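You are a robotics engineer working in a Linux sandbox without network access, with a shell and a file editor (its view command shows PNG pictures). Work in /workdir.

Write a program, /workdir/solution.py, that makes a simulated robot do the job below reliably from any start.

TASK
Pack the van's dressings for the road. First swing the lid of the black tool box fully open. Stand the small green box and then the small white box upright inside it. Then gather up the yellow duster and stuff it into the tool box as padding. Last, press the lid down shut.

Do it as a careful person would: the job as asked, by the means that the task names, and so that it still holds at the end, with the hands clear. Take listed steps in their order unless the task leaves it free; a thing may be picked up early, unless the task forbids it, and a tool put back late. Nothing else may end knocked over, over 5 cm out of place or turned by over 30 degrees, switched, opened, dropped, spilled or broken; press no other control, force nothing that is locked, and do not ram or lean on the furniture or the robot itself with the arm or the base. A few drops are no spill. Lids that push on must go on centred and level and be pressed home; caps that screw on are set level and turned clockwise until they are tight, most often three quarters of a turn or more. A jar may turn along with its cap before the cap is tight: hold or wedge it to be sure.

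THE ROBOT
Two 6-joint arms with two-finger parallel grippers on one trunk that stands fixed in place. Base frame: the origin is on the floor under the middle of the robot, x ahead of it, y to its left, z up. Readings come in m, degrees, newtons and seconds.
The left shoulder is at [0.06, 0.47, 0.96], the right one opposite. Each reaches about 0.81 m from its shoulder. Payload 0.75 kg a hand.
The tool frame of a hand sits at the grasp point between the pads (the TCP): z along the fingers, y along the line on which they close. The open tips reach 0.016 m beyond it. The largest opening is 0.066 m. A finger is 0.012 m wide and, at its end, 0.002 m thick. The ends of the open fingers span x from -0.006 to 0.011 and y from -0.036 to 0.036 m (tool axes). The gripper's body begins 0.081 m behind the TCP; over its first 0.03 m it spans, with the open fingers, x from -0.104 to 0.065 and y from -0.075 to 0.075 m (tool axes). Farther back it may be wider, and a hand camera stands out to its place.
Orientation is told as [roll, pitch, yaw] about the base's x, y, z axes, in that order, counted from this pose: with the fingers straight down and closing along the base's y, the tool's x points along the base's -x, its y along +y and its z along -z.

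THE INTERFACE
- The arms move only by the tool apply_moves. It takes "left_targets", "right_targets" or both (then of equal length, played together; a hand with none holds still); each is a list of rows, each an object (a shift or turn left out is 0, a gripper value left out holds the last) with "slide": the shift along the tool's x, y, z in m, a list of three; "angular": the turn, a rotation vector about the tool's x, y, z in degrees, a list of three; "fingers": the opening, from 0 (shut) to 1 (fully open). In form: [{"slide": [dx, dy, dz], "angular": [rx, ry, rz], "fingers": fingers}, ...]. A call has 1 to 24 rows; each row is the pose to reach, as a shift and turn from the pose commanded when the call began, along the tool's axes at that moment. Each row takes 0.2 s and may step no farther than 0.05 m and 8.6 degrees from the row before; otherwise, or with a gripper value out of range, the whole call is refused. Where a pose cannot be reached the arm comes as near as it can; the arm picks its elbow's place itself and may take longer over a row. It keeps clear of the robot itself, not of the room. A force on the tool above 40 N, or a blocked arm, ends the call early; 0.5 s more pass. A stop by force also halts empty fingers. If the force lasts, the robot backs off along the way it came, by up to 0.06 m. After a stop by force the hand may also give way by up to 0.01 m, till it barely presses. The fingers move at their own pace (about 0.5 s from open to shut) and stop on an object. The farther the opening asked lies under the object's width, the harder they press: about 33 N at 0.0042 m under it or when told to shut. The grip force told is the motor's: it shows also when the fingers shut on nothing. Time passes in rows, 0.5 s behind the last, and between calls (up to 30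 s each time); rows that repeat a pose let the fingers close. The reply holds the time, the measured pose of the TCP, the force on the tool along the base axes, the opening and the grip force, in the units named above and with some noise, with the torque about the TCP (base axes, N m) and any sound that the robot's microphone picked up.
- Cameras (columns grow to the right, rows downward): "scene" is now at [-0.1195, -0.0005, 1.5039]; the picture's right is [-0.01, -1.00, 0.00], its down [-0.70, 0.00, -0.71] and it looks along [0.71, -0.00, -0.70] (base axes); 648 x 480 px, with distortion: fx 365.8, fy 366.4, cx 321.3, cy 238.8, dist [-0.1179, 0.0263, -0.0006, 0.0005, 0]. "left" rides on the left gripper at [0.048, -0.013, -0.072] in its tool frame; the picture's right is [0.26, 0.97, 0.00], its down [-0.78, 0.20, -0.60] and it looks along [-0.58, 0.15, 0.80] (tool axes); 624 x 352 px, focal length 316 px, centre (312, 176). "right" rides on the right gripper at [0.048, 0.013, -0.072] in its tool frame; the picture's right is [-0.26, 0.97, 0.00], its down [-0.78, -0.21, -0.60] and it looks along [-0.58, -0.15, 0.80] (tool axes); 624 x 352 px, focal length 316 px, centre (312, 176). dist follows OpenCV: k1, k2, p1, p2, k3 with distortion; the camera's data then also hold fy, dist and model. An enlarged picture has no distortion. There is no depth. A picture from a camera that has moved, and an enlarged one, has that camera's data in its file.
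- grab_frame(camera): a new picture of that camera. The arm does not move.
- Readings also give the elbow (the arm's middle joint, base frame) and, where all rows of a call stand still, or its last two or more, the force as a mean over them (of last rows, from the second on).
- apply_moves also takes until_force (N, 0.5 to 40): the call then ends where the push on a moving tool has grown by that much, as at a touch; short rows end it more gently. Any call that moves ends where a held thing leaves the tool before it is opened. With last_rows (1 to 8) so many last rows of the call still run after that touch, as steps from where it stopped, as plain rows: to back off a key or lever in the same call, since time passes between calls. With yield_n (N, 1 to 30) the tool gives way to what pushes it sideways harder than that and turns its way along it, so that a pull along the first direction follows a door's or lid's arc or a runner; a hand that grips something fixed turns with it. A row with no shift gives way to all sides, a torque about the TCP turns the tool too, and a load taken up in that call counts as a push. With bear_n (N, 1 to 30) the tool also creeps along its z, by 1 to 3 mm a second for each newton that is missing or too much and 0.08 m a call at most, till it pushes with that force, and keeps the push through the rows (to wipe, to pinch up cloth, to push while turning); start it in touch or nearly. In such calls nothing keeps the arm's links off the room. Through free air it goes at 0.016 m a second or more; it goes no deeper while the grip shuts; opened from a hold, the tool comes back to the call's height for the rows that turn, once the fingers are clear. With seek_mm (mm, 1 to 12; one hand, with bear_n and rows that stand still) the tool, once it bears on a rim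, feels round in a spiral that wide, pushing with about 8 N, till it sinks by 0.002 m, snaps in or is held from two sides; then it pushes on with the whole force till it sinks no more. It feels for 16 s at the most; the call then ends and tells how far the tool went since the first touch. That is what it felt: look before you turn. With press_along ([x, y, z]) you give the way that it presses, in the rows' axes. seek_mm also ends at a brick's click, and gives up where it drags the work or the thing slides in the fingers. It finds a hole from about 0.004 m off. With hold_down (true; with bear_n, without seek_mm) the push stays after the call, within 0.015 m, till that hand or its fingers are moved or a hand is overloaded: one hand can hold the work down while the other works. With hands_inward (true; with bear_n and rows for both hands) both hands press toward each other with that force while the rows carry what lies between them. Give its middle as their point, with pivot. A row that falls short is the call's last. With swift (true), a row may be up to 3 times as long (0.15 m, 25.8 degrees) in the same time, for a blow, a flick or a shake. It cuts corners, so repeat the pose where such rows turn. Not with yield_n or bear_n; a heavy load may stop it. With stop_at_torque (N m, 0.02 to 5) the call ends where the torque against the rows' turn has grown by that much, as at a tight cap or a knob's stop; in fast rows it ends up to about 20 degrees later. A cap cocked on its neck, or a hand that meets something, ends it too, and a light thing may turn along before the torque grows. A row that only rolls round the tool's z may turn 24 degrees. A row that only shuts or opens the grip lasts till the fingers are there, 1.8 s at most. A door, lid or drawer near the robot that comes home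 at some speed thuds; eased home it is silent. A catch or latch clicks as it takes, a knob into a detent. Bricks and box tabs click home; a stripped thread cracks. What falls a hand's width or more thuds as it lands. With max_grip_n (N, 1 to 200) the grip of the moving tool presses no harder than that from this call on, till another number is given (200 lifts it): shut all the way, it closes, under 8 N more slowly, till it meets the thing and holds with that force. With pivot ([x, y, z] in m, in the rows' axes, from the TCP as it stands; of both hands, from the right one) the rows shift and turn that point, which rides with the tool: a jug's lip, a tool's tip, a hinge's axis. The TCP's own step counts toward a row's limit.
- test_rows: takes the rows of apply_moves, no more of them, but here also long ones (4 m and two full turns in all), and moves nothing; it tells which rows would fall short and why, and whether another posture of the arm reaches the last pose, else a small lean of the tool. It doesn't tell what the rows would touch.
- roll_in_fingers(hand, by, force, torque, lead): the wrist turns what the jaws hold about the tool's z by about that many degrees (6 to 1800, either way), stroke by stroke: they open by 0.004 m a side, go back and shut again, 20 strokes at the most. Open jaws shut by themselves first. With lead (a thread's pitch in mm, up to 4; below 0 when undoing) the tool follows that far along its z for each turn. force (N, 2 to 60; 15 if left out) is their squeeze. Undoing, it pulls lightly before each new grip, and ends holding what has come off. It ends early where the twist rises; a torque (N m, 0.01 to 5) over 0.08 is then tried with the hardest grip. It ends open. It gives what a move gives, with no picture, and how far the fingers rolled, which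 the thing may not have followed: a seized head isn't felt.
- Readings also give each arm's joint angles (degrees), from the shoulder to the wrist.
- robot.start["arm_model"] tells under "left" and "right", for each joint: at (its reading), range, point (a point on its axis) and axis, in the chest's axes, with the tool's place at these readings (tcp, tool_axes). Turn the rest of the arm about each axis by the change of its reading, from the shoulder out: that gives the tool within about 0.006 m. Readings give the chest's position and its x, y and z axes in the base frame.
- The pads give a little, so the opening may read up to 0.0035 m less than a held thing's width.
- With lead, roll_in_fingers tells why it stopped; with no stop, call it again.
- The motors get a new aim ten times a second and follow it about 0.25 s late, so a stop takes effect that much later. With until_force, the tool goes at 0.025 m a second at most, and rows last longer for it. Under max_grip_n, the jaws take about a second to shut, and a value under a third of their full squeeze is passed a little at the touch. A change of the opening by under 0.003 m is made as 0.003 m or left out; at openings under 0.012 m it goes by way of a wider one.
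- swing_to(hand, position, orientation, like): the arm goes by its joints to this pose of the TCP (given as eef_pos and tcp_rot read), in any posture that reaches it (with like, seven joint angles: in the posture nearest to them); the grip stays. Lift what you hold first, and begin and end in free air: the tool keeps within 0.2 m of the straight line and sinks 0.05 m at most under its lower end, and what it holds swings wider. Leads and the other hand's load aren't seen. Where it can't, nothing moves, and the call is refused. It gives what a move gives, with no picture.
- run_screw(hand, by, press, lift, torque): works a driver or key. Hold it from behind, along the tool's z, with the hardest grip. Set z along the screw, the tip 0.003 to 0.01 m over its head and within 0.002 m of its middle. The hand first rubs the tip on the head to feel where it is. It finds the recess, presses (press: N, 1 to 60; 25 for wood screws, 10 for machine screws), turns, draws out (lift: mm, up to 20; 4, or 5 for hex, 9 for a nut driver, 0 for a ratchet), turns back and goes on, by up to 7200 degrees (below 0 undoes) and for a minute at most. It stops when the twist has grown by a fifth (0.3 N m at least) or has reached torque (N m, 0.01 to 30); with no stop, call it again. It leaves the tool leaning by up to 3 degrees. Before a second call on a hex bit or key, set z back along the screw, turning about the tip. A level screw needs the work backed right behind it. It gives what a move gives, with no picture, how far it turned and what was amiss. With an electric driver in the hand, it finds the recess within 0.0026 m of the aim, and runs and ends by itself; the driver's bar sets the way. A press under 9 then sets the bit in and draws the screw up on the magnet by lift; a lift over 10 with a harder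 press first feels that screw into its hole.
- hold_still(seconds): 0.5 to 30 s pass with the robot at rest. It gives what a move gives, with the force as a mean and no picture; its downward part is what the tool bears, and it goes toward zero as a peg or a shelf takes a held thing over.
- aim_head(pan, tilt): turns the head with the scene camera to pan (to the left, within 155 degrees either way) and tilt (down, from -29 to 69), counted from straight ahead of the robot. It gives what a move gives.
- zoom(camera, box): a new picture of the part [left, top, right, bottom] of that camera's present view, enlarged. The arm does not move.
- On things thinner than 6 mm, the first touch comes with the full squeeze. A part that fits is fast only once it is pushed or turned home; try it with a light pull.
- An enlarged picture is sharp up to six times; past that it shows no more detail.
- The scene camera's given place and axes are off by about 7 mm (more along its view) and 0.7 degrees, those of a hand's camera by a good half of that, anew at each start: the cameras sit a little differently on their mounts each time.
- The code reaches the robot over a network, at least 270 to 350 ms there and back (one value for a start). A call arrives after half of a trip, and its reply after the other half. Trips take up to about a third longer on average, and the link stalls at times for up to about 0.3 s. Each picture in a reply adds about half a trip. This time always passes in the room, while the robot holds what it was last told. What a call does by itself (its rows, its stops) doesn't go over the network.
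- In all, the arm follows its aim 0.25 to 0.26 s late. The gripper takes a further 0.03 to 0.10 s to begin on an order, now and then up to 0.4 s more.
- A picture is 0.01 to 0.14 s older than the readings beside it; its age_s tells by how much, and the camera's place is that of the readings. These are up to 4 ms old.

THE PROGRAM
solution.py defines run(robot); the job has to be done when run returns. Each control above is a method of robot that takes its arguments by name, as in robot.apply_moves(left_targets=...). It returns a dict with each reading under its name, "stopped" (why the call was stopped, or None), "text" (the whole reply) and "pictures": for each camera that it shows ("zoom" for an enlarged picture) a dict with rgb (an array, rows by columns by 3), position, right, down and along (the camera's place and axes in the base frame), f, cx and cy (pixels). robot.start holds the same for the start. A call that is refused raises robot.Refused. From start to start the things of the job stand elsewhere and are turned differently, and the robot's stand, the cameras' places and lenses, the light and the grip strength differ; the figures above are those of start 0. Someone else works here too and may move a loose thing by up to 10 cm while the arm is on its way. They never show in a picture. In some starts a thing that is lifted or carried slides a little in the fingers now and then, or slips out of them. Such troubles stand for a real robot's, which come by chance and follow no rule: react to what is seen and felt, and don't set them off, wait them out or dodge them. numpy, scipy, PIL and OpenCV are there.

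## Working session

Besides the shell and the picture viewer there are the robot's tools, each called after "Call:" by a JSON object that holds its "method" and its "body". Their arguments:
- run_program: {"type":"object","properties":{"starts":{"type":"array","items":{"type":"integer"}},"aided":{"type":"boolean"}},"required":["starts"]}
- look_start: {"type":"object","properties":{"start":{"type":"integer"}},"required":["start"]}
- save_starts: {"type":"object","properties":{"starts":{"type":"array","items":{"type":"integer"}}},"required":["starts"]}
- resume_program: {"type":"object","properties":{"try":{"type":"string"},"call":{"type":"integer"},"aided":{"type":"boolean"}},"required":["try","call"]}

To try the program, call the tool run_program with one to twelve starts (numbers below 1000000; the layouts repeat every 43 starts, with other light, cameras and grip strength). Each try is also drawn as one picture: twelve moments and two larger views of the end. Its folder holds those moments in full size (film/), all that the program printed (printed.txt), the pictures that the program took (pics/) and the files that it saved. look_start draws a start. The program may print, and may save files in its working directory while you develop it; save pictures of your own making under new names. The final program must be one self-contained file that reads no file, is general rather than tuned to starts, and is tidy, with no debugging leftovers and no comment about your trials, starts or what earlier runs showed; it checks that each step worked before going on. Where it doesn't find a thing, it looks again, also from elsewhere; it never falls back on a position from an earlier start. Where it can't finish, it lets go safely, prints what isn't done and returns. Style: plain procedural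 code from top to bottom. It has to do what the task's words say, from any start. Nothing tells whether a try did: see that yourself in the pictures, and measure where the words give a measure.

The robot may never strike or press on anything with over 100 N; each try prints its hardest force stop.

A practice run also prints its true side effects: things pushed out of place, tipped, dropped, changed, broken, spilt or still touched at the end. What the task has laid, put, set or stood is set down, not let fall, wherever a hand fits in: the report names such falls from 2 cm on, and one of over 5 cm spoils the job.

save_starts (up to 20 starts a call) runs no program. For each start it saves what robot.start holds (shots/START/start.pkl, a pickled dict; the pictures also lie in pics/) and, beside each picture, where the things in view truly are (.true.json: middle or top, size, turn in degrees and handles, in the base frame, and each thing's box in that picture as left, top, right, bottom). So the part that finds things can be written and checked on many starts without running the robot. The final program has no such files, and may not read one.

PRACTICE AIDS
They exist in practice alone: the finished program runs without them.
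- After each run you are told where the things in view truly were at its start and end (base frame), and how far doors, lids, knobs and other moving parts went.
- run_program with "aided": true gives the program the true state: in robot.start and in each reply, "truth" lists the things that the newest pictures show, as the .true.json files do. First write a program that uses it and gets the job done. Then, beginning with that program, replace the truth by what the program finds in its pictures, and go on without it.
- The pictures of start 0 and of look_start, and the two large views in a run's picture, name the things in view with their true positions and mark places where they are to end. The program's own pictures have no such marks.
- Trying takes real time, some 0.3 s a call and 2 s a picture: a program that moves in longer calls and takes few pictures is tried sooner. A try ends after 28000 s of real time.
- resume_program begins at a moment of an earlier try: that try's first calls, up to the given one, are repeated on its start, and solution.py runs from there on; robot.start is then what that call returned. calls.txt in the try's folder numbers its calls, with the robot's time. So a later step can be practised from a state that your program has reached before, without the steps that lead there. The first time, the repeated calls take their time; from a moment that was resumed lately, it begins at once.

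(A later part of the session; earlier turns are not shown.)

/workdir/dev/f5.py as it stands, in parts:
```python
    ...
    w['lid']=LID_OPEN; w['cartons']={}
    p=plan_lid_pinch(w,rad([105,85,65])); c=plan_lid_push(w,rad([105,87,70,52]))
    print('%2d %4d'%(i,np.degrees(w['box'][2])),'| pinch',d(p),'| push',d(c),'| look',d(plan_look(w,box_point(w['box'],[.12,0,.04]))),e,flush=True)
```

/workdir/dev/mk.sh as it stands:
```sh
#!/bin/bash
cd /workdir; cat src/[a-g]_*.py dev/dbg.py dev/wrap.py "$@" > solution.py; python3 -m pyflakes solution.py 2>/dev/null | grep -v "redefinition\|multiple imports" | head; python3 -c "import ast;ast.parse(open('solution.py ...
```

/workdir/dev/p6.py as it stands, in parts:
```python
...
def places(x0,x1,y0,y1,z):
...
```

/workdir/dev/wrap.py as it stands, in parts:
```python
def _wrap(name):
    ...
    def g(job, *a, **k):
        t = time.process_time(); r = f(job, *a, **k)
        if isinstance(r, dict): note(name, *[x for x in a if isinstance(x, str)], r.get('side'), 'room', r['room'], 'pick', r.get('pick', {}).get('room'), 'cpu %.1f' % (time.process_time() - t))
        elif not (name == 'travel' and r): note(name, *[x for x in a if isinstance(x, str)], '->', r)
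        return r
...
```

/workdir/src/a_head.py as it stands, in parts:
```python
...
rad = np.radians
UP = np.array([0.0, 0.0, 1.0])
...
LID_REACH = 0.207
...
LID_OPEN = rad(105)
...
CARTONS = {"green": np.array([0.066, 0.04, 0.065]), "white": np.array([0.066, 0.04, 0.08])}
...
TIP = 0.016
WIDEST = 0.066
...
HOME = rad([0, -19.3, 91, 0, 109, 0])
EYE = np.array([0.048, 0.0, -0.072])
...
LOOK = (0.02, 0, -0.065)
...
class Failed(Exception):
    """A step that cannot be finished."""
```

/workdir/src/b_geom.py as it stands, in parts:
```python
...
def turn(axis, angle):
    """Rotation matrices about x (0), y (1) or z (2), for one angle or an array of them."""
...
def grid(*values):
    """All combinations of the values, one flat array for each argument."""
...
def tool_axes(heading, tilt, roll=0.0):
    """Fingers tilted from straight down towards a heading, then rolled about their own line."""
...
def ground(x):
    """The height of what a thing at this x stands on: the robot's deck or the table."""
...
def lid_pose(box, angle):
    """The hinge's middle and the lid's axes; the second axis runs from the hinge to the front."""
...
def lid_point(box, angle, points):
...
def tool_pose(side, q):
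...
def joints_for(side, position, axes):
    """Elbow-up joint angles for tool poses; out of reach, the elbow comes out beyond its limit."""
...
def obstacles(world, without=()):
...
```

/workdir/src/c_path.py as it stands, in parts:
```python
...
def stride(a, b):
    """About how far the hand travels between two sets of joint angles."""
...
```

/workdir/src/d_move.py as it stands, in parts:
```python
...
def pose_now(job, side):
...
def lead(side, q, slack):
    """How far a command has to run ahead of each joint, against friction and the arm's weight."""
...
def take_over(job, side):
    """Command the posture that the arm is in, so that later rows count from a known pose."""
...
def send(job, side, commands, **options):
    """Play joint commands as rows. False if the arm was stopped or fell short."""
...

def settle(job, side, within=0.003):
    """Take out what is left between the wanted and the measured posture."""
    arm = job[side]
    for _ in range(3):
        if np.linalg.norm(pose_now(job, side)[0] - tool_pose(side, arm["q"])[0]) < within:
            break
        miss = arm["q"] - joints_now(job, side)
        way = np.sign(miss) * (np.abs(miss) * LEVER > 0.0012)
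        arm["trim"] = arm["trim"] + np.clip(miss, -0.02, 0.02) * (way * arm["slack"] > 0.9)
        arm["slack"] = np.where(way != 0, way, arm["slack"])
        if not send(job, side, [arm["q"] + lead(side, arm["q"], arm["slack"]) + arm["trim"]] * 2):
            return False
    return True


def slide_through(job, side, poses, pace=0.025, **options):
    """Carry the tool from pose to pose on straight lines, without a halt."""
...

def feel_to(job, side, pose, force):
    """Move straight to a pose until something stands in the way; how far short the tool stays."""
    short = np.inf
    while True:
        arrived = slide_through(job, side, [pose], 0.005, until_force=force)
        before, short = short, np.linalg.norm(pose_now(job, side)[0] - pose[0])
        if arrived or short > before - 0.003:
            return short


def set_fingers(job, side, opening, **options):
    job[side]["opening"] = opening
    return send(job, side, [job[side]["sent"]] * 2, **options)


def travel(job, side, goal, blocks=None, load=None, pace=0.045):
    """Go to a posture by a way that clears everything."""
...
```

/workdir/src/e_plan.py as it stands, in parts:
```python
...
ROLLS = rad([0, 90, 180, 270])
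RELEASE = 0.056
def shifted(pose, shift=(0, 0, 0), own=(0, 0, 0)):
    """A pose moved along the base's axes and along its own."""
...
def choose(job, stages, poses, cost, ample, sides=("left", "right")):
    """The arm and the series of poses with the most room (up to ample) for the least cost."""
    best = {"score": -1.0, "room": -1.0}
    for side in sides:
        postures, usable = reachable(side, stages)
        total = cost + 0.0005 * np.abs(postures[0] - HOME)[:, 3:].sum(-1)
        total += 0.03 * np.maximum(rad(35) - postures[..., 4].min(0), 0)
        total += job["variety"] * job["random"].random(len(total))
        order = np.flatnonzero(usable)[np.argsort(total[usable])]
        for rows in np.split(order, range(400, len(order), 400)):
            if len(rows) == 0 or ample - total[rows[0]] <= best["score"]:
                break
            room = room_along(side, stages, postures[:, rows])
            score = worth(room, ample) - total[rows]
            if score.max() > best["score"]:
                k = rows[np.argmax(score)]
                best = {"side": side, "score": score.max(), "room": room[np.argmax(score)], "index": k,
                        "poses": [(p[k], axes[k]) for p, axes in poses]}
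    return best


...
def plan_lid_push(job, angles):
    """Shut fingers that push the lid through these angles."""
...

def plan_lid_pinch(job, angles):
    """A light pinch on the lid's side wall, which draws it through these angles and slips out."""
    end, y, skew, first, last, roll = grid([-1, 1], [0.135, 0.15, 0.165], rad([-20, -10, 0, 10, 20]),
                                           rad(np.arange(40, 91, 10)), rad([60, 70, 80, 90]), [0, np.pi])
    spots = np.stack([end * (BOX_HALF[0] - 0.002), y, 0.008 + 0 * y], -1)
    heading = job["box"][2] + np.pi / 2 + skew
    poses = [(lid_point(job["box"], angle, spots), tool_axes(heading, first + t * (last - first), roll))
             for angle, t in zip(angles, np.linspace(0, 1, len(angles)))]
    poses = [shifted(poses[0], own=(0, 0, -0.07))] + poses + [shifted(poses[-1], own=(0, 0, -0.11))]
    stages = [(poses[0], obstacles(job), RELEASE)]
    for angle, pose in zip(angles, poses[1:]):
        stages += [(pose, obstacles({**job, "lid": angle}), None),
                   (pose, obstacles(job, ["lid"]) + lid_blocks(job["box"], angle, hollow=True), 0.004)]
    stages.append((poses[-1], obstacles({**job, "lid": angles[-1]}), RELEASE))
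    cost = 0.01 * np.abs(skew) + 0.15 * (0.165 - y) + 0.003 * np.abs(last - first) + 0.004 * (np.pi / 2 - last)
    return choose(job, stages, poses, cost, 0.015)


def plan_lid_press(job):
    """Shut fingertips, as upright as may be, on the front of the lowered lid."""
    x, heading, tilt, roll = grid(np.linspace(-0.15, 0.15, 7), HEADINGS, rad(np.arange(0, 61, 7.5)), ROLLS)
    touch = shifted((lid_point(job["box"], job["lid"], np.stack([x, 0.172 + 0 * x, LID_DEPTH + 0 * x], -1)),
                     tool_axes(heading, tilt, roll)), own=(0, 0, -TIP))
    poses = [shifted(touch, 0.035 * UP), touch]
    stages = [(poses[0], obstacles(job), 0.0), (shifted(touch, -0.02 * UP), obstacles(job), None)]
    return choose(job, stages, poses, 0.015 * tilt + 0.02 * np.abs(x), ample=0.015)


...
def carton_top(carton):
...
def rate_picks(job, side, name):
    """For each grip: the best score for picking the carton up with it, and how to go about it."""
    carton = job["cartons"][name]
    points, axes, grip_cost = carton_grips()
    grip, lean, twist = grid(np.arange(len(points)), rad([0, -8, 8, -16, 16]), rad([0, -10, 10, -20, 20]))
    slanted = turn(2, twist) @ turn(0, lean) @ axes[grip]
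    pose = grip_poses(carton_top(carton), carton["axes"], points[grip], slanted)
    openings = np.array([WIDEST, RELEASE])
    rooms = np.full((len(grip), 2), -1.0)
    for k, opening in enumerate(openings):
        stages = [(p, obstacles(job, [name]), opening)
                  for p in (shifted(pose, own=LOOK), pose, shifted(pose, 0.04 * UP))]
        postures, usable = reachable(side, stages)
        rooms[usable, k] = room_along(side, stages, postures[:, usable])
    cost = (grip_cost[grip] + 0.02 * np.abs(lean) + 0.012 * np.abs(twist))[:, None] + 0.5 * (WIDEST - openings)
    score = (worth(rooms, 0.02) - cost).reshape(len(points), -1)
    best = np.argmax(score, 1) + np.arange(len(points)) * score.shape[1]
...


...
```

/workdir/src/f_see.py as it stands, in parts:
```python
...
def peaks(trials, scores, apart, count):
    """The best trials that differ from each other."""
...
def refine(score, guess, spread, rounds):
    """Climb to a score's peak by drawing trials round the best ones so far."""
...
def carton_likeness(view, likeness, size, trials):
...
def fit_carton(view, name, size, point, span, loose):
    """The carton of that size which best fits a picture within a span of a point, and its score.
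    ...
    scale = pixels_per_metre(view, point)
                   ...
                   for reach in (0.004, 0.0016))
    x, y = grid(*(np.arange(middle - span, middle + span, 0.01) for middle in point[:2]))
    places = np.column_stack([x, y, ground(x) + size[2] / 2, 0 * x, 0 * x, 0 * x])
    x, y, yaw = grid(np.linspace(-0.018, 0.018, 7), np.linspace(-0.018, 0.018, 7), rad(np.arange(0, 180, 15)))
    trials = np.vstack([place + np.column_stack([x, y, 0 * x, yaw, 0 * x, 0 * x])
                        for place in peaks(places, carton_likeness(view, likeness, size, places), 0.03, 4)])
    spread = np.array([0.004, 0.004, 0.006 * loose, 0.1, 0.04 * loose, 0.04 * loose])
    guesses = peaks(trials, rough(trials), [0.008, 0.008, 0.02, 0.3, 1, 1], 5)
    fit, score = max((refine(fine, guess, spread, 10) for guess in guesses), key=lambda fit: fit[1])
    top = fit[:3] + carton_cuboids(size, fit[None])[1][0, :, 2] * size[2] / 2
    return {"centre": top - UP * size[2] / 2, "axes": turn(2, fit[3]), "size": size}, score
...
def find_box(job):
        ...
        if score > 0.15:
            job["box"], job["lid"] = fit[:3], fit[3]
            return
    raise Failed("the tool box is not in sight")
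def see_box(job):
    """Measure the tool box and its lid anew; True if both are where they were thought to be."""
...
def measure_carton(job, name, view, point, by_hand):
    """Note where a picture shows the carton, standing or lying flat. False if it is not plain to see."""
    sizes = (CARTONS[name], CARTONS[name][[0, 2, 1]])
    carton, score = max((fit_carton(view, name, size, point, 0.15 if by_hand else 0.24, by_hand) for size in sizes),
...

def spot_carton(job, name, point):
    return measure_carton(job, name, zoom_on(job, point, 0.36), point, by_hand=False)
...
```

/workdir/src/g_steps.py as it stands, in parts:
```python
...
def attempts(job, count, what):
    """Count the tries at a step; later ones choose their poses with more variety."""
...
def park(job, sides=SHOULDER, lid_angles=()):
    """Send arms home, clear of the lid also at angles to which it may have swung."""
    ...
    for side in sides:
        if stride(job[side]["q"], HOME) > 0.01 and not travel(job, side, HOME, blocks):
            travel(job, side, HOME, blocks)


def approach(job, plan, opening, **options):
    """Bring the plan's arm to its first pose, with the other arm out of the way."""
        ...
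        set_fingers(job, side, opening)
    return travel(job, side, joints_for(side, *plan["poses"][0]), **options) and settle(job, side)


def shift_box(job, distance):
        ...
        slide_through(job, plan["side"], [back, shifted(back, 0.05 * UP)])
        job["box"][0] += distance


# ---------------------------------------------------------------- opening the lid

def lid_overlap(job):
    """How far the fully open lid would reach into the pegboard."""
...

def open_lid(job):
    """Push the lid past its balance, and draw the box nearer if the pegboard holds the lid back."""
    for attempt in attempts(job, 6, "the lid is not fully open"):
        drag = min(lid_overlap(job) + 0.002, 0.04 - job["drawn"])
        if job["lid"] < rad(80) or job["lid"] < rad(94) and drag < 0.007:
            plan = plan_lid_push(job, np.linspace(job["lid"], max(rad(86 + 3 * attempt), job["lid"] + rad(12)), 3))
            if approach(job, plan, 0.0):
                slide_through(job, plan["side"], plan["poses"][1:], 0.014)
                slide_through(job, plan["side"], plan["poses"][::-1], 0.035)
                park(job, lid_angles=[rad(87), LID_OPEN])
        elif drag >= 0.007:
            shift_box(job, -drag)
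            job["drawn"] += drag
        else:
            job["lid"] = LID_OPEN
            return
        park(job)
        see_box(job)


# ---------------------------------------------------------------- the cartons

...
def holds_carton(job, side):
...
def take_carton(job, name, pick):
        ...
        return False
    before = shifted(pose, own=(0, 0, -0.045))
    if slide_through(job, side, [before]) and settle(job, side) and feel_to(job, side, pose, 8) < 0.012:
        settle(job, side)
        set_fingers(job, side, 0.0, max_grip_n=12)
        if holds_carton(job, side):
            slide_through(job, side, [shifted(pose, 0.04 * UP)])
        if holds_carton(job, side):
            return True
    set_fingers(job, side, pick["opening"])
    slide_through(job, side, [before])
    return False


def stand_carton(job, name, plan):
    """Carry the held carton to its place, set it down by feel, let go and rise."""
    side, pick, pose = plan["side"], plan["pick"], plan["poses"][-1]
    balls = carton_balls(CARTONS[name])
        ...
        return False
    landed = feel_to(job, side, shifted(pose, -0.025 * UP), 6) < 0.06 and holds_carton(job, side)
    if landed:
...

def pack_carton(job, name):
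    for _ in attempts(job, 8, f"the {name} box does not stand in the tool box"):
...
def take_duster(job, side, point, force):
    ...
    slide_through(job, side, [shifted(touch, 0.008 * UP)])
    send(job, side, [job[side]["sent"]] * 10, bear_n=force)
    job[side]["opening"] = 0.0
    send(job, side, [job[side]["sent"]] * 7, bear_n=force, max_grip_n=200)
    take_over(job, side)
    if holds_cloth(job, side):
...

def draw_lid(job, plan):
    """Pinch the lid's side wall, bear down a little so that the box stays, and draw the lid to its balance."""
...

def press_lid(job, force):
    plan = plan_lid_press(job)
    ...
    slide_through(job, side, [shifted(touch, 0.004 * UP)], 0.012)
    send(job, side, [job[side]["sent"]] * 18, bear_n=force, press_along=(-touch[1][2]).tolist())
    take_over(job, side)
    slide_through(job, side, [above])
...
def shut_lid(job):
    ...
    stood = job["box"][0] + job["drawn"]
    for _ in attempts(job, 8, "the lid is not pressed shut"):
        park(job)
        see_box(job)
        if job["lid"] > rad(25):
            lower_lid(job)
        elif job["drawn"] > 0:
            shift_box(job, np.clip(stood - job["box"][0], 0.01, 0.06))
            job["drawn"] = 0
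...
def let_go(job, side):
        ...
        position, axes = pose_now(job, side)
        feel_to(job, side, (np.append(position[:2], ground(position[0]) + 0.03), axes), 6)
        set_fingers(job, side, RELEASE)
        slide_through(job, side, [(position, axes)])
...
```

```bash
cd /workdir; python3 - <<'E'
p='src/e_plan.py'; s=open(p).read()
i=s.index('def plan_lid_pinch'); j=s.index('def plan_lid_press')
s=s[:i]+'''def plan_lid_draw(job, angles):
    """Shut fingertips that bear on the lid's upturned front and draw it through these angles."""
    x, skew, first, more, roll = grid([-0.16, -0.05, 0, 0.05, 0.16], rad(np.arange(-60, 61, 15)),
                                      rad(np.arange(20, 71, 10)), rad([-20, 0]), ROLLS)
    spots = np.stack([x, LID_REACH + 0.002 + 0 * x, 0.024 + 0 * x], -1)
    poses = [shifted((lid_point(job["box"], angle, spots),
                      tool_axes(job["box"][2] + np.pi / 2 + skew, first + t * more, roll)), own=(0, 0, -TIP))
             for angle, t in zip(angles, np.linspace(0, 1, len(angles)))]
    stages = [(pose, obstacles({**job, "lid": angle}), None) for pose, angle in zip(poses, angles)]
    poses = [shifted(poses[0], (-0.02, 0, 0.035))] + poses + [shifted(poses[-1], 0.03 * UP)]
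    stages = [(poses[0], obstacles(job), None)] + stages + [(poses[-1], obstacles(job, ["lid"]), 0.0)]
    cost = 0.02 * np.abs(x) + 0.012 * np.maximum(first - rad(45), 0) + 0.002 * np.abs(np.sin(roll))
    return choose(job, stages, poses, cost, 0.02)


'''+s[j:]
s=s.replace('''        total += 0.03 * np.maximum(rad(35) - postures[..., 4].min(0), 0)
''','''        total += 0.02 * np.maximum(rad([50, 35]) - postures[..., [2, 4]].min(0), 0).sum(-1)
''')
s=s.replace('''    cost = (grip_cost[grip] + 0.02 * np.abs(lean) + 0.012 * np.abs(twist))[:, None] + 0.5 * (WIDEST - openings)
''','''    eye_height = shifted(pose, own=EYE + LOOK)[0][:, 2] - carton_top(carton)[2]
    cost = grip_cost[grip] + 0.02 * np.abs(lean) + 0.012 * np.abs(twist) + 0.15 * np.maximum(0.05 - eye_height, 0)
    cost = cost[:, None] + 0.5 * (WIDEST - openings)
''')
open(p,'w').write(s)

p='src/d_move.py'; s=open(p).read()
i=s.index('def feel_to'); j=s.index('def set_fingers')
s=s[:i]+'''def lag(job, side):
    return np.linalg.norm(pose_now(job, side)[0] - tool_pose(side, job[side]["q"])[0])


def pressing(job, side, way, force):
    """The options that make a move push along a direction with that force."""
    return {"bear_n": force, "press_along": (way @ tool_pose(side, job[side]["sent"])[1]).tolist()}


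def bear(job, side, way, force, rows, **options):
    """Creep along a direction till the tool pushes with that force."""
    return send(job, side, [job[side]["sent"]] * rows, **pressing(job, side, way, force), **options)


def reach(job, side, pose, pace=0.025):
    """Slide to a pose, also past a stop that the joints' friction causes. False if the tool is held back."""
    return any(slide_through(job, side, [pose], pace) for _ in range(3)) and lag(job, side) < 0.012


'''+s[j:]
s=s.replace('''        if np.linalg.norm(pose_now(job, side)[0] - tool_pose(side, arm["q"])[0]) < within:
            break
''','''        if lag(job, side) < within:
            return
''')
s=s.replace('''        if not send(job, side, [arm["q"] + lead(side, arm["q"], arm["slack"]) + arm["trim"]] * 2):
            return False
    return True
''','''        send(job, side, [arm["q"] + lead(side, arm["q"], arm["slack"]) + arm["trim"]] * 2)
''')
# move lag before settle
i=s.index('def lag('); j=s.index('def pressing'); lagf=s[i:j]; s=s[:i]+s[j:]
s=s.replace('def settle(',lagf+'def settle(')
open(p,'w').write(s)

p='src/f_see.py'; s=open(p).read()
s=s.replace('''    trials = np.vstack([place + np.column_stack([x, y, 0 * x, yaw, 0 * x, 0 * x])
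                        for place in peaks(places, carton_likeness(view, likeness, size, places), 0.03, 4)])
    spread = np.array([0.004, 0.004, 0.006 * loose, 0.1, 0.04 * loose, 0.04 * loose])
    guesses = peaks(trials, rough(trials), [0.008, 0.008, 0.02, 0.3, 1, 1], 5)
    fit, score = max((refine(fine, guess, spread, 10) for guess in guesses), key=lambda fit: fit[1])
''','''    likely = peaks(places, carton_likeness(view, likeness, size, places), 0.03, 4) + [places[len(places) // 2]]
    trials = np.vstack([place + np.column_stack([x, y, 0 * x, yaw, 0 * x, 0 * x]) for place in likely])
    spread = np.array([0.004, 0.004, 0.006 * loose, 0.1, 0.04 * loose, 0.04 * loose])

    def surprise(rows):
        return np.clip(2 * np.linalg.norm(rows[..., :2] - point[:2], axis=-1) - 0.04, 0, 0.07)

    guesses = peaks(trials, rough(trials) - surprise(trials), [0.008, 0.008, 0.02, 0.3, 1, 1], 5)
    fit, score = max((refine(fine, guess, spread, 10) for guess in guesses), key=lambda fit: fit[1] - surprise(fit[0]))
''')
s=s.replace('''    x, y = grid(*(np.arange(middle - span, middle + span, 0.01) for middle in point[:2]))
''','''    x, y = grid(*(middle + np.linspace(-span, span, 2 * round(span / 0.01) + 1) for middle in point[:2]))
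''')
i=s.index('    sizes = (CARTONS[name], CARTONS'); j=s.index('def spot_carton')
s=s[:i]+'''    span = 0.15 if by_hand else 0.24
    carton, score = fit_carton(view, name, CARTONS[name], point, span, by_hand)
    if score > 0.45:
        flat, flat_score = fit_carton(view, name, CARTONS[name][[0, 2, 1]], carton["centre"], 0.05, by_hand)
        if flat_score > score + 0.04:
            carton, score = flat, flat_score
    if score < 0.7:
        return False
    if name in job["cartons"] and carton["axes"][:, 0] @ job["cartons"][name]["axes"][:, 0] < 0:
        carton["axes"] = carton["axes"] @ turn(2, np.pi)
    job["cartons"][name] = carton
    return True


'''+s[j:]
s=s.replace('''        job["box"], job["lid"] = fit[:3], fit[3]
    else:''','''        job["box"], job["lid"] = fit[:3], min(fit[3], LID_OPEN)
    else:''')
open(p,'w').write(s)

p='src/g_steps.py'; s=open(p).read()
s=s.replace('''        if stride(job[side]["q"], HOME) > 0.01 and not travel(job, side, HOME, blocks):
            travel(job, side, HOME, blocks)
''','''        if not any(stride(job[side]["q"], HOME) < 0.01 or travel(job, side, HOME, blocks) for _ in range(4)):
            raise Failed(f"the {side} arm is held back")
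''')
s=s.replace('''    return travel(job, side, joints_for(side, *plan["poses"][0]), **options) and settle(job, side)
''','''    if not travel(job, side, joints_for(side, *plan["poses"][0]), **options):
        return False
    settle(job, side)
    return True
''')
i=s.index('def open_lid'); j=s.index('# ---------------------------------------------------------------- the cartons')
s=s[:i]+'''def open_lid(job):
    """Push the lid past its balance, and draw the box nearer if the pegboard holds the lid back."""
    for attempt in attempts(job, 6, "the lid is not fully open"):
        overlap, before = lid_overlap(job), job["box"][0]
        lacking = max(overlap, 0.11 * (LID_OPEN - job["lid"])) if overlap > -0.012 else 0
        if job["lid"] < rad(80) or job["lid"] < rad(95) and lacking == 0:
            plan = plan_lid_push(job, np.linspace(job["lid"], max(rad(86 + 3 * attempt), job["lid"] + rad(12)), 3))
            if approach(job, plan, 0.0):
                slide_through(job, plan["side"], plan["poses"][1:], 0.014)
                slide_through(job, plan["side"], plan["poses"][::-1], 0.035)
            park(job, lid_angles=[rad(87), LID_OPEN])
            see_box(job)
        elif lacking > 0.005 and job["drawn"] < 0.04:
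            shift_box(job, -lacking - 0.012)
            job["drawn"] += before - job["box"][0]
        else:
            job["lid"] = LID_OPEN
            return


'''+s[j:]
s=s.replace('''        job["box"][0] += distance
''','''        job["box"][0] += distance
    park(job)
    see_box(job)
''')
i=s.index('    before = shifted(pose, own=(0, 0, -0.045))'); j=s.index('def stand_carton')
s=s[:i]+'''    before = shifted(pose, own=(0, 0, -0.045))
    reach(job, side, before)
    settle(job, side)
    if reach(job, side, shifted(pose, own=(0, 0, -0.012)), 0.008) and reach(job, side, pose, 0.008):
        settle(job, side)
        set_fingers(job, side, 0.0, max_grip_n=12)
        if holds_carton(job, side):
            reach(job, side, shifted(pose, 0.04 * UP))
        if holds_carton(job, side):
            return True
    set_fingers(job, side, pick["opening"])
    reach(job, side, before)
    return False


'''+s[j:]
i=s.index('    landed = feel_to'); j=s.index('def pack_carton')
s=s[:i]+'''    landed = all(reach(job, side, shifted(pose, height * UP), 0.012) for height in (0.06, 0.028))
    if landed and holds_carton(job, side):
        bear(job, side, -UP, 3, 16)
        take_over(job, side)
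        set_fingers(job, side, RELEASE)
        job["cartons"][name] = plan["carton"]
    reach(job, side, plan["poses"][0])
    return landed


'''+s[j:]
s=s.replace('''    send(job, side, [job[side]["sent"]] * 10, bear_n=force)
    job[side]["opening"] = 0.0
    send(job, side, [job[side]["sent"]] * 7, bear_n=force, max_grip_n=200)
''','''    bear(job, side, -UP, force, 10)
    job[side]["opening"] = 0.0
    bear(job, side, -UP, force, 7, max_grip_n=200)
''')
i=s.index('def draw_lid'); j=s.index('def press_lid')
s=s[:i]+'''def draw_lid(job, plan, force):
    """Bear on the lid's upturned front and draw it along its arc."""
    side, poses = plan["side"], plan["poses"]
    inwards = -lid_pose(job["box"], job["lid"])[1][:, 1]
    reach(job, side, shifted(poses[1], -0.012 * inwards), 0.012)
    bear(job, side, inwards, force, 9)
    slide_through(job, side, [shifted(pose, -0.012 * inwards) for pose in poses[2:-1]], 0.012,
                  **pressing(job, side, -UP, force))
    take_over(job, side)
    reach(job, side, poses[-1])


def lower_lid(job, attempt):
    """Bring the lid past its balance: from behind where a finger fits there, else by its front."""
    push = plan_lid_push(job, np.linspace(job["lid"], min(rad(52), job["lid"] - rad(15)), 4))
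    if push["room"] > 0.015 or job["lid"] < rad(80):
        if approach(job, push, 0.0):
            slide_through(job, push["side"], push["poses"][1:], 0.016)
            job["lid"] = 0.0
    else:
        draw = plan_lid_draw(job, np.linspace(job["lid"], rad(54), 6))
        if approach(job, draw, 0.0):
            draw_lid(job, draw, 5 + 2 * attempt)


'''+s[j:]
s=s.replace('''    send(job, side, [job[side]["sent"]] * 18, bear_n=force, press_along=(-touch[1][2]).tolist())
''','''    bear(job, side, -UP, force, 18)
''')
s=s.replace('''    for _ in attempts(job, 8, "the lid is not pressed shut"):
        park(job)
        see_box(job)
        if job["lid"] > rad(25):
            lower_lid(job)''','''    for attempt in attempts(job, 8, "the lid is not pressed shut"):
        park(job)
        see_box(job)
        if job["lid"] > rad(25):
            lower_lid(job, attempt)''')
s=s.replace('np.clip(stood - job["box"][0], 0.01, 0.06)','np.clip(stood - job["box"][0], 0, 0.05) + 0.008')
s=s.replace('''        feel_to(job, side, (np.append(position[:2], ground(position[0]) + 0.03), axes), 6)
''','''        for _ in range(4):
            bear(job, side, -UP, 3, 24)
        take_over(job, side)
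''')
open(p,'w').write(s)
p='dev/wrap.py'; s=open(p).read()
s=s.replace('plan_lid_pinch','plan_lid_draw').replace(' feel_to','').replace("elif not (name == 'travel' and r)","elif not (name in ('travel', 'reach') and r)").replace(' travel ',' travel reach ')
open(p,'w').write(s)
E
cd dev; sed -i 's/plan_lid_pinch(w,rad(\[105,85,65\]))/plan_lid_draw(w,rad(np.linspace(105,54,6)))/; s/z=p\[.poses.\]\[-1\]/z=p["poses"][min(1,len(p["poses"])-1)]/' f5.py; sed -i "s/'| pinch',d(p),/'| draw',d(p),'x %.2f'%in_box_frame(w['box'],p['poses'][1][0])[0] if 'side' in p else '',/" f5.py; python3 f5.py
```

```text
 7  -90 | draw r 42 t50 h  29 q5  61 x 0.17 | push r-17 t105 h  59 q5  62 | look r 34 t 0 h   0 q5  87 
11  -93 | draw l 39 t70 h -18 q5  44 x -0.00 | push r-34 t105 h  59 q5  50 | look r 33 t 0 h   0 q5  93 l 12 t22 h-150 q5  85 | l 12 t22 h   0 q5  72
12  -90 | draw l 42 t50 h -29 q5  60 x -0.17 | push l-17 t105 h -59 q5  64 | look l 33 t45 h -90 q5  51 
16  -89 | draw l 24 t59 h -28 q5  44 x -0.17 | push l-32 t105 h -59 q5  64 | look l 32 t45 h -90 q5  56 
18  -91 | draw l 24 t59 h -30 q5  46 x -0.01 | push r-20 t105 h  59 q5  48 | look l 32 t45 h -90 q5  46 
19  -90 | draw l 42 t50 h -29 q5  55 x -0.17 | push l-17 t105 h -59 q5  64 | look r 34 t 0 h   0 q5  93 
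20  -83 | draw l 22 t50 h -23 q5  59 x -0.06 | push l-18 t105 h -59 q5  75 | look l 32 t14 h -90 q5  80 
23  -90 | draw l 44 t59 h -14 q5  46 x -0.16 | push l-30 t105 h -45 q5  52 | look l 33 t45 h -90 q5  60 
28  -90 | draw l 38 t50 h -29 q5  58 x -0.06 | push l-17 t105 h -59 q5  71 | look l 33 t45 h -90 q5  45 
29  -90 | draw l 54 t59 h -29 q5  35 x -0.17 | push l-17 t105 h -59 q5  61 | look l 33 t45 h -90 q5  57 
30  -94 | draw r 28 t59 h  25 q5  42 x 0.17 | push r-33 t105 h  59 q5  53 | look r 32 t 0 h   0 q5  89 r 13 t37 h 119 q5  65 | l 12 t22 h   0 q5  75
32  -95 | draw l 25 t59 h -35 q5  35 x -0.17 | push r-17 t105 h  59 q5  53 | look r 32 t 0 h   0 q5  98 
37 -103 | draw r 51 t59 h  31 q5  42 x 0.17 | push r 13 t105 h  59 q5  53 | look l 31 t45 h-105 q5  65 
38  -96 | draw l 29 t59 h -36 q5  47 x -0.06 | push r -7 t90 h  59 q5  30 | look l 43 t14 h -90 q5  83 
42  -90 | draw l 37 t70 h -14 q5  39 x -0.05 | push l-49 t105 h -59 q5  65 | look l 33 t45 h -90 q5  52 
```

```bash
cd /workdir; cat > dev/lidonly.py <<'E'
def pack_duster(job): pass
def pack_carton(job, name): pass
def find_carton(job, name): pass
def choose_end(job): return 1
E
dev/mk.sh dev/lidonly.py
```

```text
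(no output)
```

Call:
{"method": "run_program", "body": {"starts": [66,73,59,85], "aided": true}}

```text
start 66: the program ran to its end; ended at 236 s after 89 calls; force stops 0; side effects: none; picture: runs/015_start66/film.png
truly, at the start (base frame, m): tool box lid middle [0.583, 0.121, 1.12], turned to 68.0 degrees (shut 0.0, open 105.0); bandage box middle [0.478, -0.139, 0.912], turned 14.0 degrees; tool box top [0.478, 0.12, 0.884], turned -90.0 degrees; gauze box middle [0.503, -0.294, 0.92], turned -45.0 degrees; van duster middle [0.523, 0.45, 0.881], its own corners [[0.334, 0.546, 0.882], [0.346, 0.344, 0.881], [0.704, 0.36, 0.881], [0.693, 0.562, 0.881]], 100% lying open; tool box middle [0.478, 0.12, 0.941], turned -90.0 degrees; torch middle [0.47, 0.65, 0.902], turned -70.0 degrees; loading list board middle [0.691, 0.5, 1.242], turned -90.0 degrees; gate key middle [0.691, -0.305, 1.25], turned -90.0 degrees; cleaning list board middle [0.691, 0.3, 1.242], turned -90.0 degrees
truly, at the end (base frame, m): tool box lid middle [0.52, 0.12, 1.051], turned to 2.4 degrees (shut 0.0, open 105.0); bandage box middle [0.478, -0.139, 0.912], turned 14.0 degrees; tool box top [0.519, 0.12, 0.884], turned -101.0 degrees; gauze box middle [0.503, -0.294, 0.92], turned -45.0 degrees; van duster middle [0.523, 0.45, 0.881], its own corners [[0.334, 0.546, 0.882], [0.346, 0.344, 0.881], [0.704, 0.36, 0.881], [0.693, 0.562, 0.881]], 100% lying open; tool box middle [0.519, 0.12, 0.942], turned -101.0 degrees; cleaning list board middle [0.706, 0.3, 1.242], turned -88.0 degrees; loading list board middle [0.691, 0.5, 1.242], turned -90.0 degrees; gate key middle [0.691, -0.305, 1.25], turned -90.0 degrees
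truly, parts that move: tool box lid turns from 0 (shut) to 105 (open) degrees: 68 at the start, 2.4 to 105 on the way, 2.4 at the end
Not done: the lid is not pressed shut

start 73: the program ran to its end; ended at 266 s after 98 calls; force stops 1, the hardest at 40 N; side effects: none; picture: runs/015_start73/film.png
truly, at the start (base frame, m): tool box lid middle [0.49, 0.025, 1.12], turned to 68.0 degrees (shut 0.0, open 105.0); bandage box middle [0.247, -0.248, 0.912], turned -14.0 degrees; tool box top [0.385, 0.033, 0.884], turned -94.0 degrees; gauze box middle [0.317, -0.344, 0.92], turned -27.0 degrees; van duster middle [0.373, 0.4, 0.881], its own corners [[0.184, 0.496, 0.882], [0.196, 0.294, 0.881], [0.554, 0.31, 0.881], [0.543, 0.512, 0.881]], 100% lying open; tool box middle [0.385, 0.033, 0.941], turned -94.0 degrees; loading list board middle [0.541, 0.45, 1.242], turned -90.0 degrees; gate key middle [0.541, -0.355, 1.25], turned -90.0 degrees; torch middle [0.32, 0.6, 0.902], turned -70.0 degrees; kiosk key middle [0.541, -0.28, 1.25], turned -90.0 degrees; daily check board middle [0.541, 0.65, 1.242], turned -90.0 degrees; cleaning list board middle [0.541, 0.25, 1.242], turned -90.0 degrees; ramp key middle [0.541, -0.205, 1.25], turned -90.0 degrees
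truly, at the end (base frame, m): tool box lid middle [0.521, 0.03, 1.097], turned to 105.0 degrees (shut 0.0, open 105.0); bandage box middle [0.247, -0.248, 0.912], turned -14.0 degrees; tool box top [0.346, 0.036, 0.884], turned -92.0 degrees; gauze box middle [0.317, -0.344, 0.92], turned -27.0 degrees; van duster middle [0.373, 0.4, 0.881], its own corners [[0.184, 0.496, 0.882], [0.196, 0.294, 0.881], [0.554, 0.31, 0.881], [0.543, 0.512, 0.881]], 100% lying open; tool box middle [0.346, 0.036, 0.942], turned -92.0 degrees; gate key middle [0.541, -0.355, 1.25], turned -90.0 degrees; cleaning list board middle [0.565, 0.25, 1.242], turned -90.0 degrees; kiosk key middle [0.541, -0.28, 1.25], turned -90.0 degrees; ramp key middle [0.541, -0.205, 1.25], turned -90.0 degrees
truly, parts that move: tool box lid turns from 0 (shut) to 105 (open) degrees: 68 at the start, 68 to 105 on the way, 105 at the end
Not done: the lid is not pressed shut

start 59: the program ran to its end; ended at 219 s after 82 calls; force stops 0; side effects: none; picture: runs/015_start59/film.png
truly, at the start (base frame, m): tool box lid middle [0.549, 0.073, 1.12], turned to 68.0 degrees (shut 0.0, open 105.0); bandage box middle [0.345, -0.216, 0.912], turned -15.0 degrees; gauze box middle [0.492, -0.383, 0.92], turned 100.0 degrees; van duster middle [0.473, 0.4, 0.881], its own corners [[0.284, 0.496, 0.882], [0.296, 0.294, 0.881], [0.654, 0.31, 0.881], [0.643, 0.512, 0.881]], 100% lying open; tool box middle [0.444, 0.072, 0.941], turned -89.0 degrees; torch middle [0.42, 0.6, 0.902], turned -70.0 degrees; loading list board middle [0.641, 0.45, 1.242], turned -90.0 degrees; gate key middle [0.641, -0.355, 1.25], turned -90.0 degrees; kiosk key middle [0.641, -0.28, 1.25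], turned -90.0 degrees; daily check board middle [0.641, 0.65, 1.242], turned -90.0 degrees; cleaning list board middle [0.641, 0.25, 1.242], turned -90.0 degrees; ramp key middle [0.641, -0.205, 1.25], turned -90.0 degrees
truly, at the end (base frame, m): tool box lid middle [0.487, 0.078, 1.047], turned to -0.0 degrees (shut 0.0, open 105.0); bandage box middle [0.345, -0.216, 0.912], turned -15.0 degrees; gauze box middle [0.492, -0.383, 0.92], turned 100.0 degrees; van duster middle [0.473, 0.4, 0.881], its own corners [[0.284, 0.496, 0.882], [0.296, 0.294, 0.881], [0.654, 0.31, 0.881], [0.643, 0.512, 0.881]], 100% lying open; tool box middle [0.488, 0.078, 0.942], turned -102.0 degrees; torch middle [0.42, 0.6, 0.902], turned -70.0 degrees; loading list board middle [0.641, 0.45, 1.242], turned -90.0 degrees; gate key middle [0.641, -0.355, 1.25], turned -90.0 degrees; kiosk key middle [0.641, -0.28, 1.25], turned -90.0 degrees; daily check board middle [0.641, 0.65, 1.242], turned -90.0 degrees; cleaning list board middle [0.657, 0.25, 1.242], turned -86.0 degrees; ramp key middle [0.641, -0.205, 1.25], turned -90.0 degrees
truly, parts that move: tool box lid turns from 0 (shut) to 105 (open) degrees: 68 at the start, -0 to 105 on the way, -0 at the end

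start 85: the program ran to its end; ended at 188 s after 73 calls; force stops 0; side effects: none; picture: runs/015_start85/film.png
truly, at the start (base frame, m): tool box lid middle [0.514, 0.07, 1.12], turned to 68.0 degrees (shut 0.0, open 105.0); bandage box middle [0.283, -0.256, 0.912], turned -102.0 degrees; tool box top [0.409, 0.07, 0.884], turned -90.0 degrees; gauze box middle [0.387, -0.307, 0.92], turned -63.0 degrees; van duster middle [0.423, 0.45, 0.881], its own corners [[0.234, 0.546, 0.882], [0.246, 0.344, 0.881], [0.604, 0.36, 0.881], [0.593, 0.562, 0.881]], 100% lying open; tool box middle [0.409, 0.07, 0.941], turned -90.0 degrees; loading list board middle [0.591, 0.5, 1.242], turned -90.0 degrees; torch middle [0.37, 0.65, 0.902], turned -70.0 degrees; gate key middle [0.591, -0.305, 1.25], turned -90.0 degrees; cleaning list board middle [0.591, 0.3, 1.242], turned -90.0 degrees; daily check board middle [0.591, 0.7, 1.242], turned -90.0 degrees; kiosk key middle [0.591, -0.23, 1.25], turned -90.0 degrees; ramp key middle [0.591, -0.155, 1.25], turned -90.0 degrees
truly, at the end (base frame, m): tool box lid middle [0.421, 0.068, 1.047], turned to -0.0 degrees (shut 0.0, open 105.0); bandage box middle [0.283, -0.256, 0.912], turned -102.0 degrees; gauze box middle [0.387, -0.307, 0.92], turned -63.0 degrees; van duster middle [0.423, 0.45, 0.881], its own corners [[0.234, 0.546, 0.882], [0.246, 0.344, 0.881], [0.604, 0.36, 0.881], [0.593, 0.562, 0.881]], 100% lying open; tool box middle [0.422, 0.068, 0.942], turned -91.0 degrees; loading list board middle [0.591, 0.5, 1.242], turned -90.0 degrees; torch middle [0.37, 0.65, 0.902], turned -70.0 degrees; gate key middle [0.591, -0.305, 1.25], turned -90.0 degrees; cleaning list board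 middle [0.614, 0.3, 1.242], turned -90.0 degrees; daily check board middle [0.591, 0.7, 1.242], turned -90.0 degrees; kiosk key middle [0.591, -0.23, 1.25], turned -90.0 degrees; ramp key middle [0.591, -0.155, 1.25], turned -90.0 degrees
truly, parts that move: tool box lid turns from 0 (shut) to 105 (open) degrees: 68 at the start, -0 to 104 on the way, -0 at the end
```

```bash
cd /workdir/dev; python3 showlog.py ../runs/015_start66 17 52 | cut -c1-150; echo;  python3 showlog.py ../runs/015_start73 24 60 | cut -c1-150
```

```text
17 zoom scene
   # fitbox [0.473 0.121] -88.3 lid 107.7  0.50
   # lid_overlap -> -0.035
18 zoom scene
   # fitbox [0.472 0.121] -88.4 lid 107.7  0.50
   # plan_lid_push left room -0.025 pick None cpu 0.3
   # plan_lid_draw left room 0.056 pick None cpu 0.1
19 ap l 41.2 [300 471 1158] e [0 0 0] F [2 0 5] g0.0/19
20 ap l 44.8 [615 289 1243] e [-2 -1 0] F [-18 7 -11] g0.0/20
21 ap l 46.4 [639 291 1221] e [-1 1 1] F [-19 6 -13] g0.0/19
22 ap l 49.0 [640 290 1218] e [0 0 -2] F [23 -7 21] g0.0/19 lid104.7
23 ap l 54.7 [513 287 1151] e [54 2 -57] F [14 -6 7] g0.0/19 lid105.0
24 ap l 58.1 [453 287 1090] e .. F [12 -7 4] g0.0/19
25 sw l 59.2 [453 287 1089] e [0 0 -1] F [4 -2 0] g0.0/19
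26 ap l 62.0 [455 286 1224] e [-1 1 -1] F [-8 6 -10] g0.0/19
27 ap l 64.9 [300 470 1156] e [0 0 -1] F [4 -1 -6] g0.0/20
28 zoom scene
   # fitbox [0.473 0.121] -88.1 lid 110.9  0.53
   # plan_lid_push left room -0.024 pick None cpu 0.2
   # plan_lid_draw left room 0.039 pick None cpu 0.0
29 ap l 70.1 [618 180 1241] e [-1 -1 1] F [-17 13 -11] g0.0/19
30 ap l 71.9 [641 182 1220] e [-2 1 3] F [-20 10 -9] g0.0/19
31 ap l 74.6 [640 182 1220] e [-2 1 4] F [21 -14 20] g0.0/19 lid104.8
32 ap l 80.2 [514 178 1162] e [53 4 -43] F [13 -11 5] g0.0/19 lid105.0
33 ap l 83.4 [455 178 1103] e .. F [12 -11 1] g0.0/19
34 sw l 84.5 [455 178 1104] e [0 -1 0] F [5 -6 4] g0.0/20
35 ap l 86.9 [458 177 1223] e [-1 2 0] F [-4 4 -8] g0.0/19
36 ap l 90.6 [298 471 1154] e [-1 1 -3] F [11 -1 7] g0.0/19
37 zoom scene
   # fitbox [0.473 0.121] -88.3 lid 107.7  0.50
   # plan_lid_push left room -0.025 pick None cpu 0.2
   # plan_lid_draw left room 0.039 pick None cpu 0.1
38 ap l 95.8 [617 180 1242] e [-2 0 1] F [-18 13 -10] g0.0/20
39 ap l 97.7 [641 181 1220] e [-1 1 3] F [-20 12 -10] g0.0/18
40 ap l 100.3 [641 181 1220] e [-1 1 3] F [15 -9 16] g0.0/19 lid104.9
41 ap l 105.9 [515 177 1150] e [53 2 -53] F [14 -11 3] g0.0/20 lid105.0 box[477 120 942]-89/0
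42 ap l 109.2 [456 178 1085] e .. F [11 -10 0] g0.0/19
43 sw l 110.3 [455 178 1085] e [0 0 0] F [6 -7 3] g0.0/19
44 ap l 113.2 [457 177 1222] e [-1 2 -1] F [-4 4 -8] g0.0/19
45 ap l 116.8 [299 470 1154] e [-1 0 -3] F [11 -1 7] g0.0/19
46 zoom scene
   # fitbox [0.472 0.121] -88.3 lid 107.7  0.51
   # plan_lid_push left room -0.025 pick None cpu 0.2
   # plan_lid_draw left room 0.059 pick None cpu 0.0
47 ap l 121.7 [616 286 1244] e [-1 0 0] F [-18 10 -13] g0.0/19
48 ap l 123.4 [639 289 1222] e [0 2 2] F [-21 9 -11] g0.0/19
49 ap l 126.0 [638 288 1222] e [-2 2 1] F [22 -10 23] g0.0/19 lid104.6
50 ap l 131.6 [514 284 1132] e .. F [14 -8 3] g0.0/19 lid105.0
51 ap l 135.1 [452 285 1051] e .. F [11 -9 2] g0.0/20
52 sw l 136.1 [452 285 1050] e [0 0 0] F [6 -7 3] g0.0/19

   # fitbox [0.354 0.037] -92.2 lid 101.8  0.52
   # lid_overlap -> -0.005
   # plan_box_shift left room 0.012 pick None cpu 0.1
24 ap l 60.7 [300 469 1157] e [0 0 0] F [6 0 8] g0.0/14
25 ap l 65.2 [307 44 1044] e [1 1 2] F [3 -3 7] g0.0/15
26 ap l 70.5 [261 46 986] e [8 3 -5] F [18 -14 2] g0.0/14 lid105.0 box[346 35 942]-92/0
27 ap l 72.5 [288 43 1037] e [0 1 -5] F [-2 2 -8] g0.0/14
28 ap l 76.7 [300 470 1155] e [0 0 -2] F [12 -1 8] g0.0/14
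29 zoom scene
   # fitbox [0.345 0.038] -91.8 lid 104.7  0.54
   # lid_overlap -> -0.014
30 zoom scene
   # fitbox [0.345 0.037] -91.7 lid 105.3  0.54
   # plan_lid_push right room -0.033 pick None cpu 0.3
   # plan_lid_draw left room 0.021 pick None cpu 0.1
31 ap l 83.8 [496 88 1242] e [-1 -1 -1] F [-14 13 -13] g0.0/14
32 ap l 85.4 [519 91 1217] e [-2 1 -3] F [0 -2 8] g0.0/14
33 ap l 88.0 [519 90 1214] e [-1 0 -6] F [16 -14 21] g0.0/14
34 ap l 93.1 [328 101 1139] e .. F [10 -14 7] g0.0/14
35 sw l 94.2 [327 102 1137] e [0 0 -1] F [0 0 -2] g0.0/14
36 ap l 96.8 [339 95 1228] e [-1 1 -2] F [-8 14 -15] g0.0/14
37 ap l 100.7 [298 468 1155] e [-1 -2 -3] F [13 -2 8] g0.0/14
38 zoom scene
   # fitbox [0.345 0.038] -91.8 lid 105.3  0.54
   # plan_lid_push right room -0.033 pick None cpu 0.2
   # plan_lid_draw left room 0.021 pick None cpu 0.1
39 ap l 106.0 [496 91 1244] e [-1 2 2] F [-11 9 -8] g0.0/14
40 ap l 107.6 [520 91 1218] e [0 0 -2] F [2 -3 8] g0.0/14
41 ap l 110.2 [520 90 1214] e [0 1 -6] F [14 -12 19] g0.0/14
42 ap l 115.3 [328 102 1136] e .. F [7 -14 7] g0.0/14
43 sw l 116.3 [328 102 1136] e [0 0 0] F [3 -7 4] g0.0/14
44 ap l 118.9 [338 95 1228] e [-1 1 -1] F [-9 15 -15] g0.0/14
45 ap l 122.8 [299 471 1154] e [-1 2 -3] F [11 -1 8] g0.0/15
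46 zoom scene
   # fitbox [0.345 0.038] -91.8 lid 105.3  0.55
   # plan_lid_push right room -0.033 pick None cpu 0.3
   # plan_lid_draw left room 0.029 pick None cpu 0.1
47 ap l 129.0 [495 86 1244] e [0 0 0] F [0 0 4] g0.0/14
48 ap l 130.7 [518 87 1218] e [-1 0 -2] F [0 -4 7] g0.0/14
49 ap l 133.2 [518 86 1214] e [0 1 -5] F [16 -17 23] g0.0/14
50 ap l 138.9 [369 93 1127] e .. F [8 -15 4] g0.0/15
51 ap l 141.1 [334 96 1086] e .. F [6 -15 2] g0.0/14
52 sw l 142.1 [334 96 1085] e [0 0 -1] F [2 -4 0] g0.0/14
53 ap l 144.7 [334 93 1224] e [-1 1 -1] F [-4 13 -12] g0.0/14
54 ap l 148.9 [299 470 1153] e [-1 0 -4] F [12 -2 8] g0.0/15
55 zoom scene
   # fitbox [0.345 0.038] -91.7 lid 105.3  0.55
   # plan_lid_push right room -0.035 pick None cpu 0.2
   # plan_lid_draw left room 0.021 pick None cpu 0.1
56 ap l 154.5 [494 90 1245] e [-3 0 2] F [-11 10 -7] g0.0/14
57 ap l 155.7 [496 88 1242] e [-1 -1 0] F [-11 10 -10] g0.0/14
58 ap l 157.4 [520 90 1214] e [0 0 -5] F [1 -2 7] g0.0/14
59 ap l 160.0 [520 90 1214] e [-1 0 -5] F [18 -16 23] g0.0/15
60 ap l 165.1 [327 102 1117] e .. F [9 -13 5] g0.0/14
```

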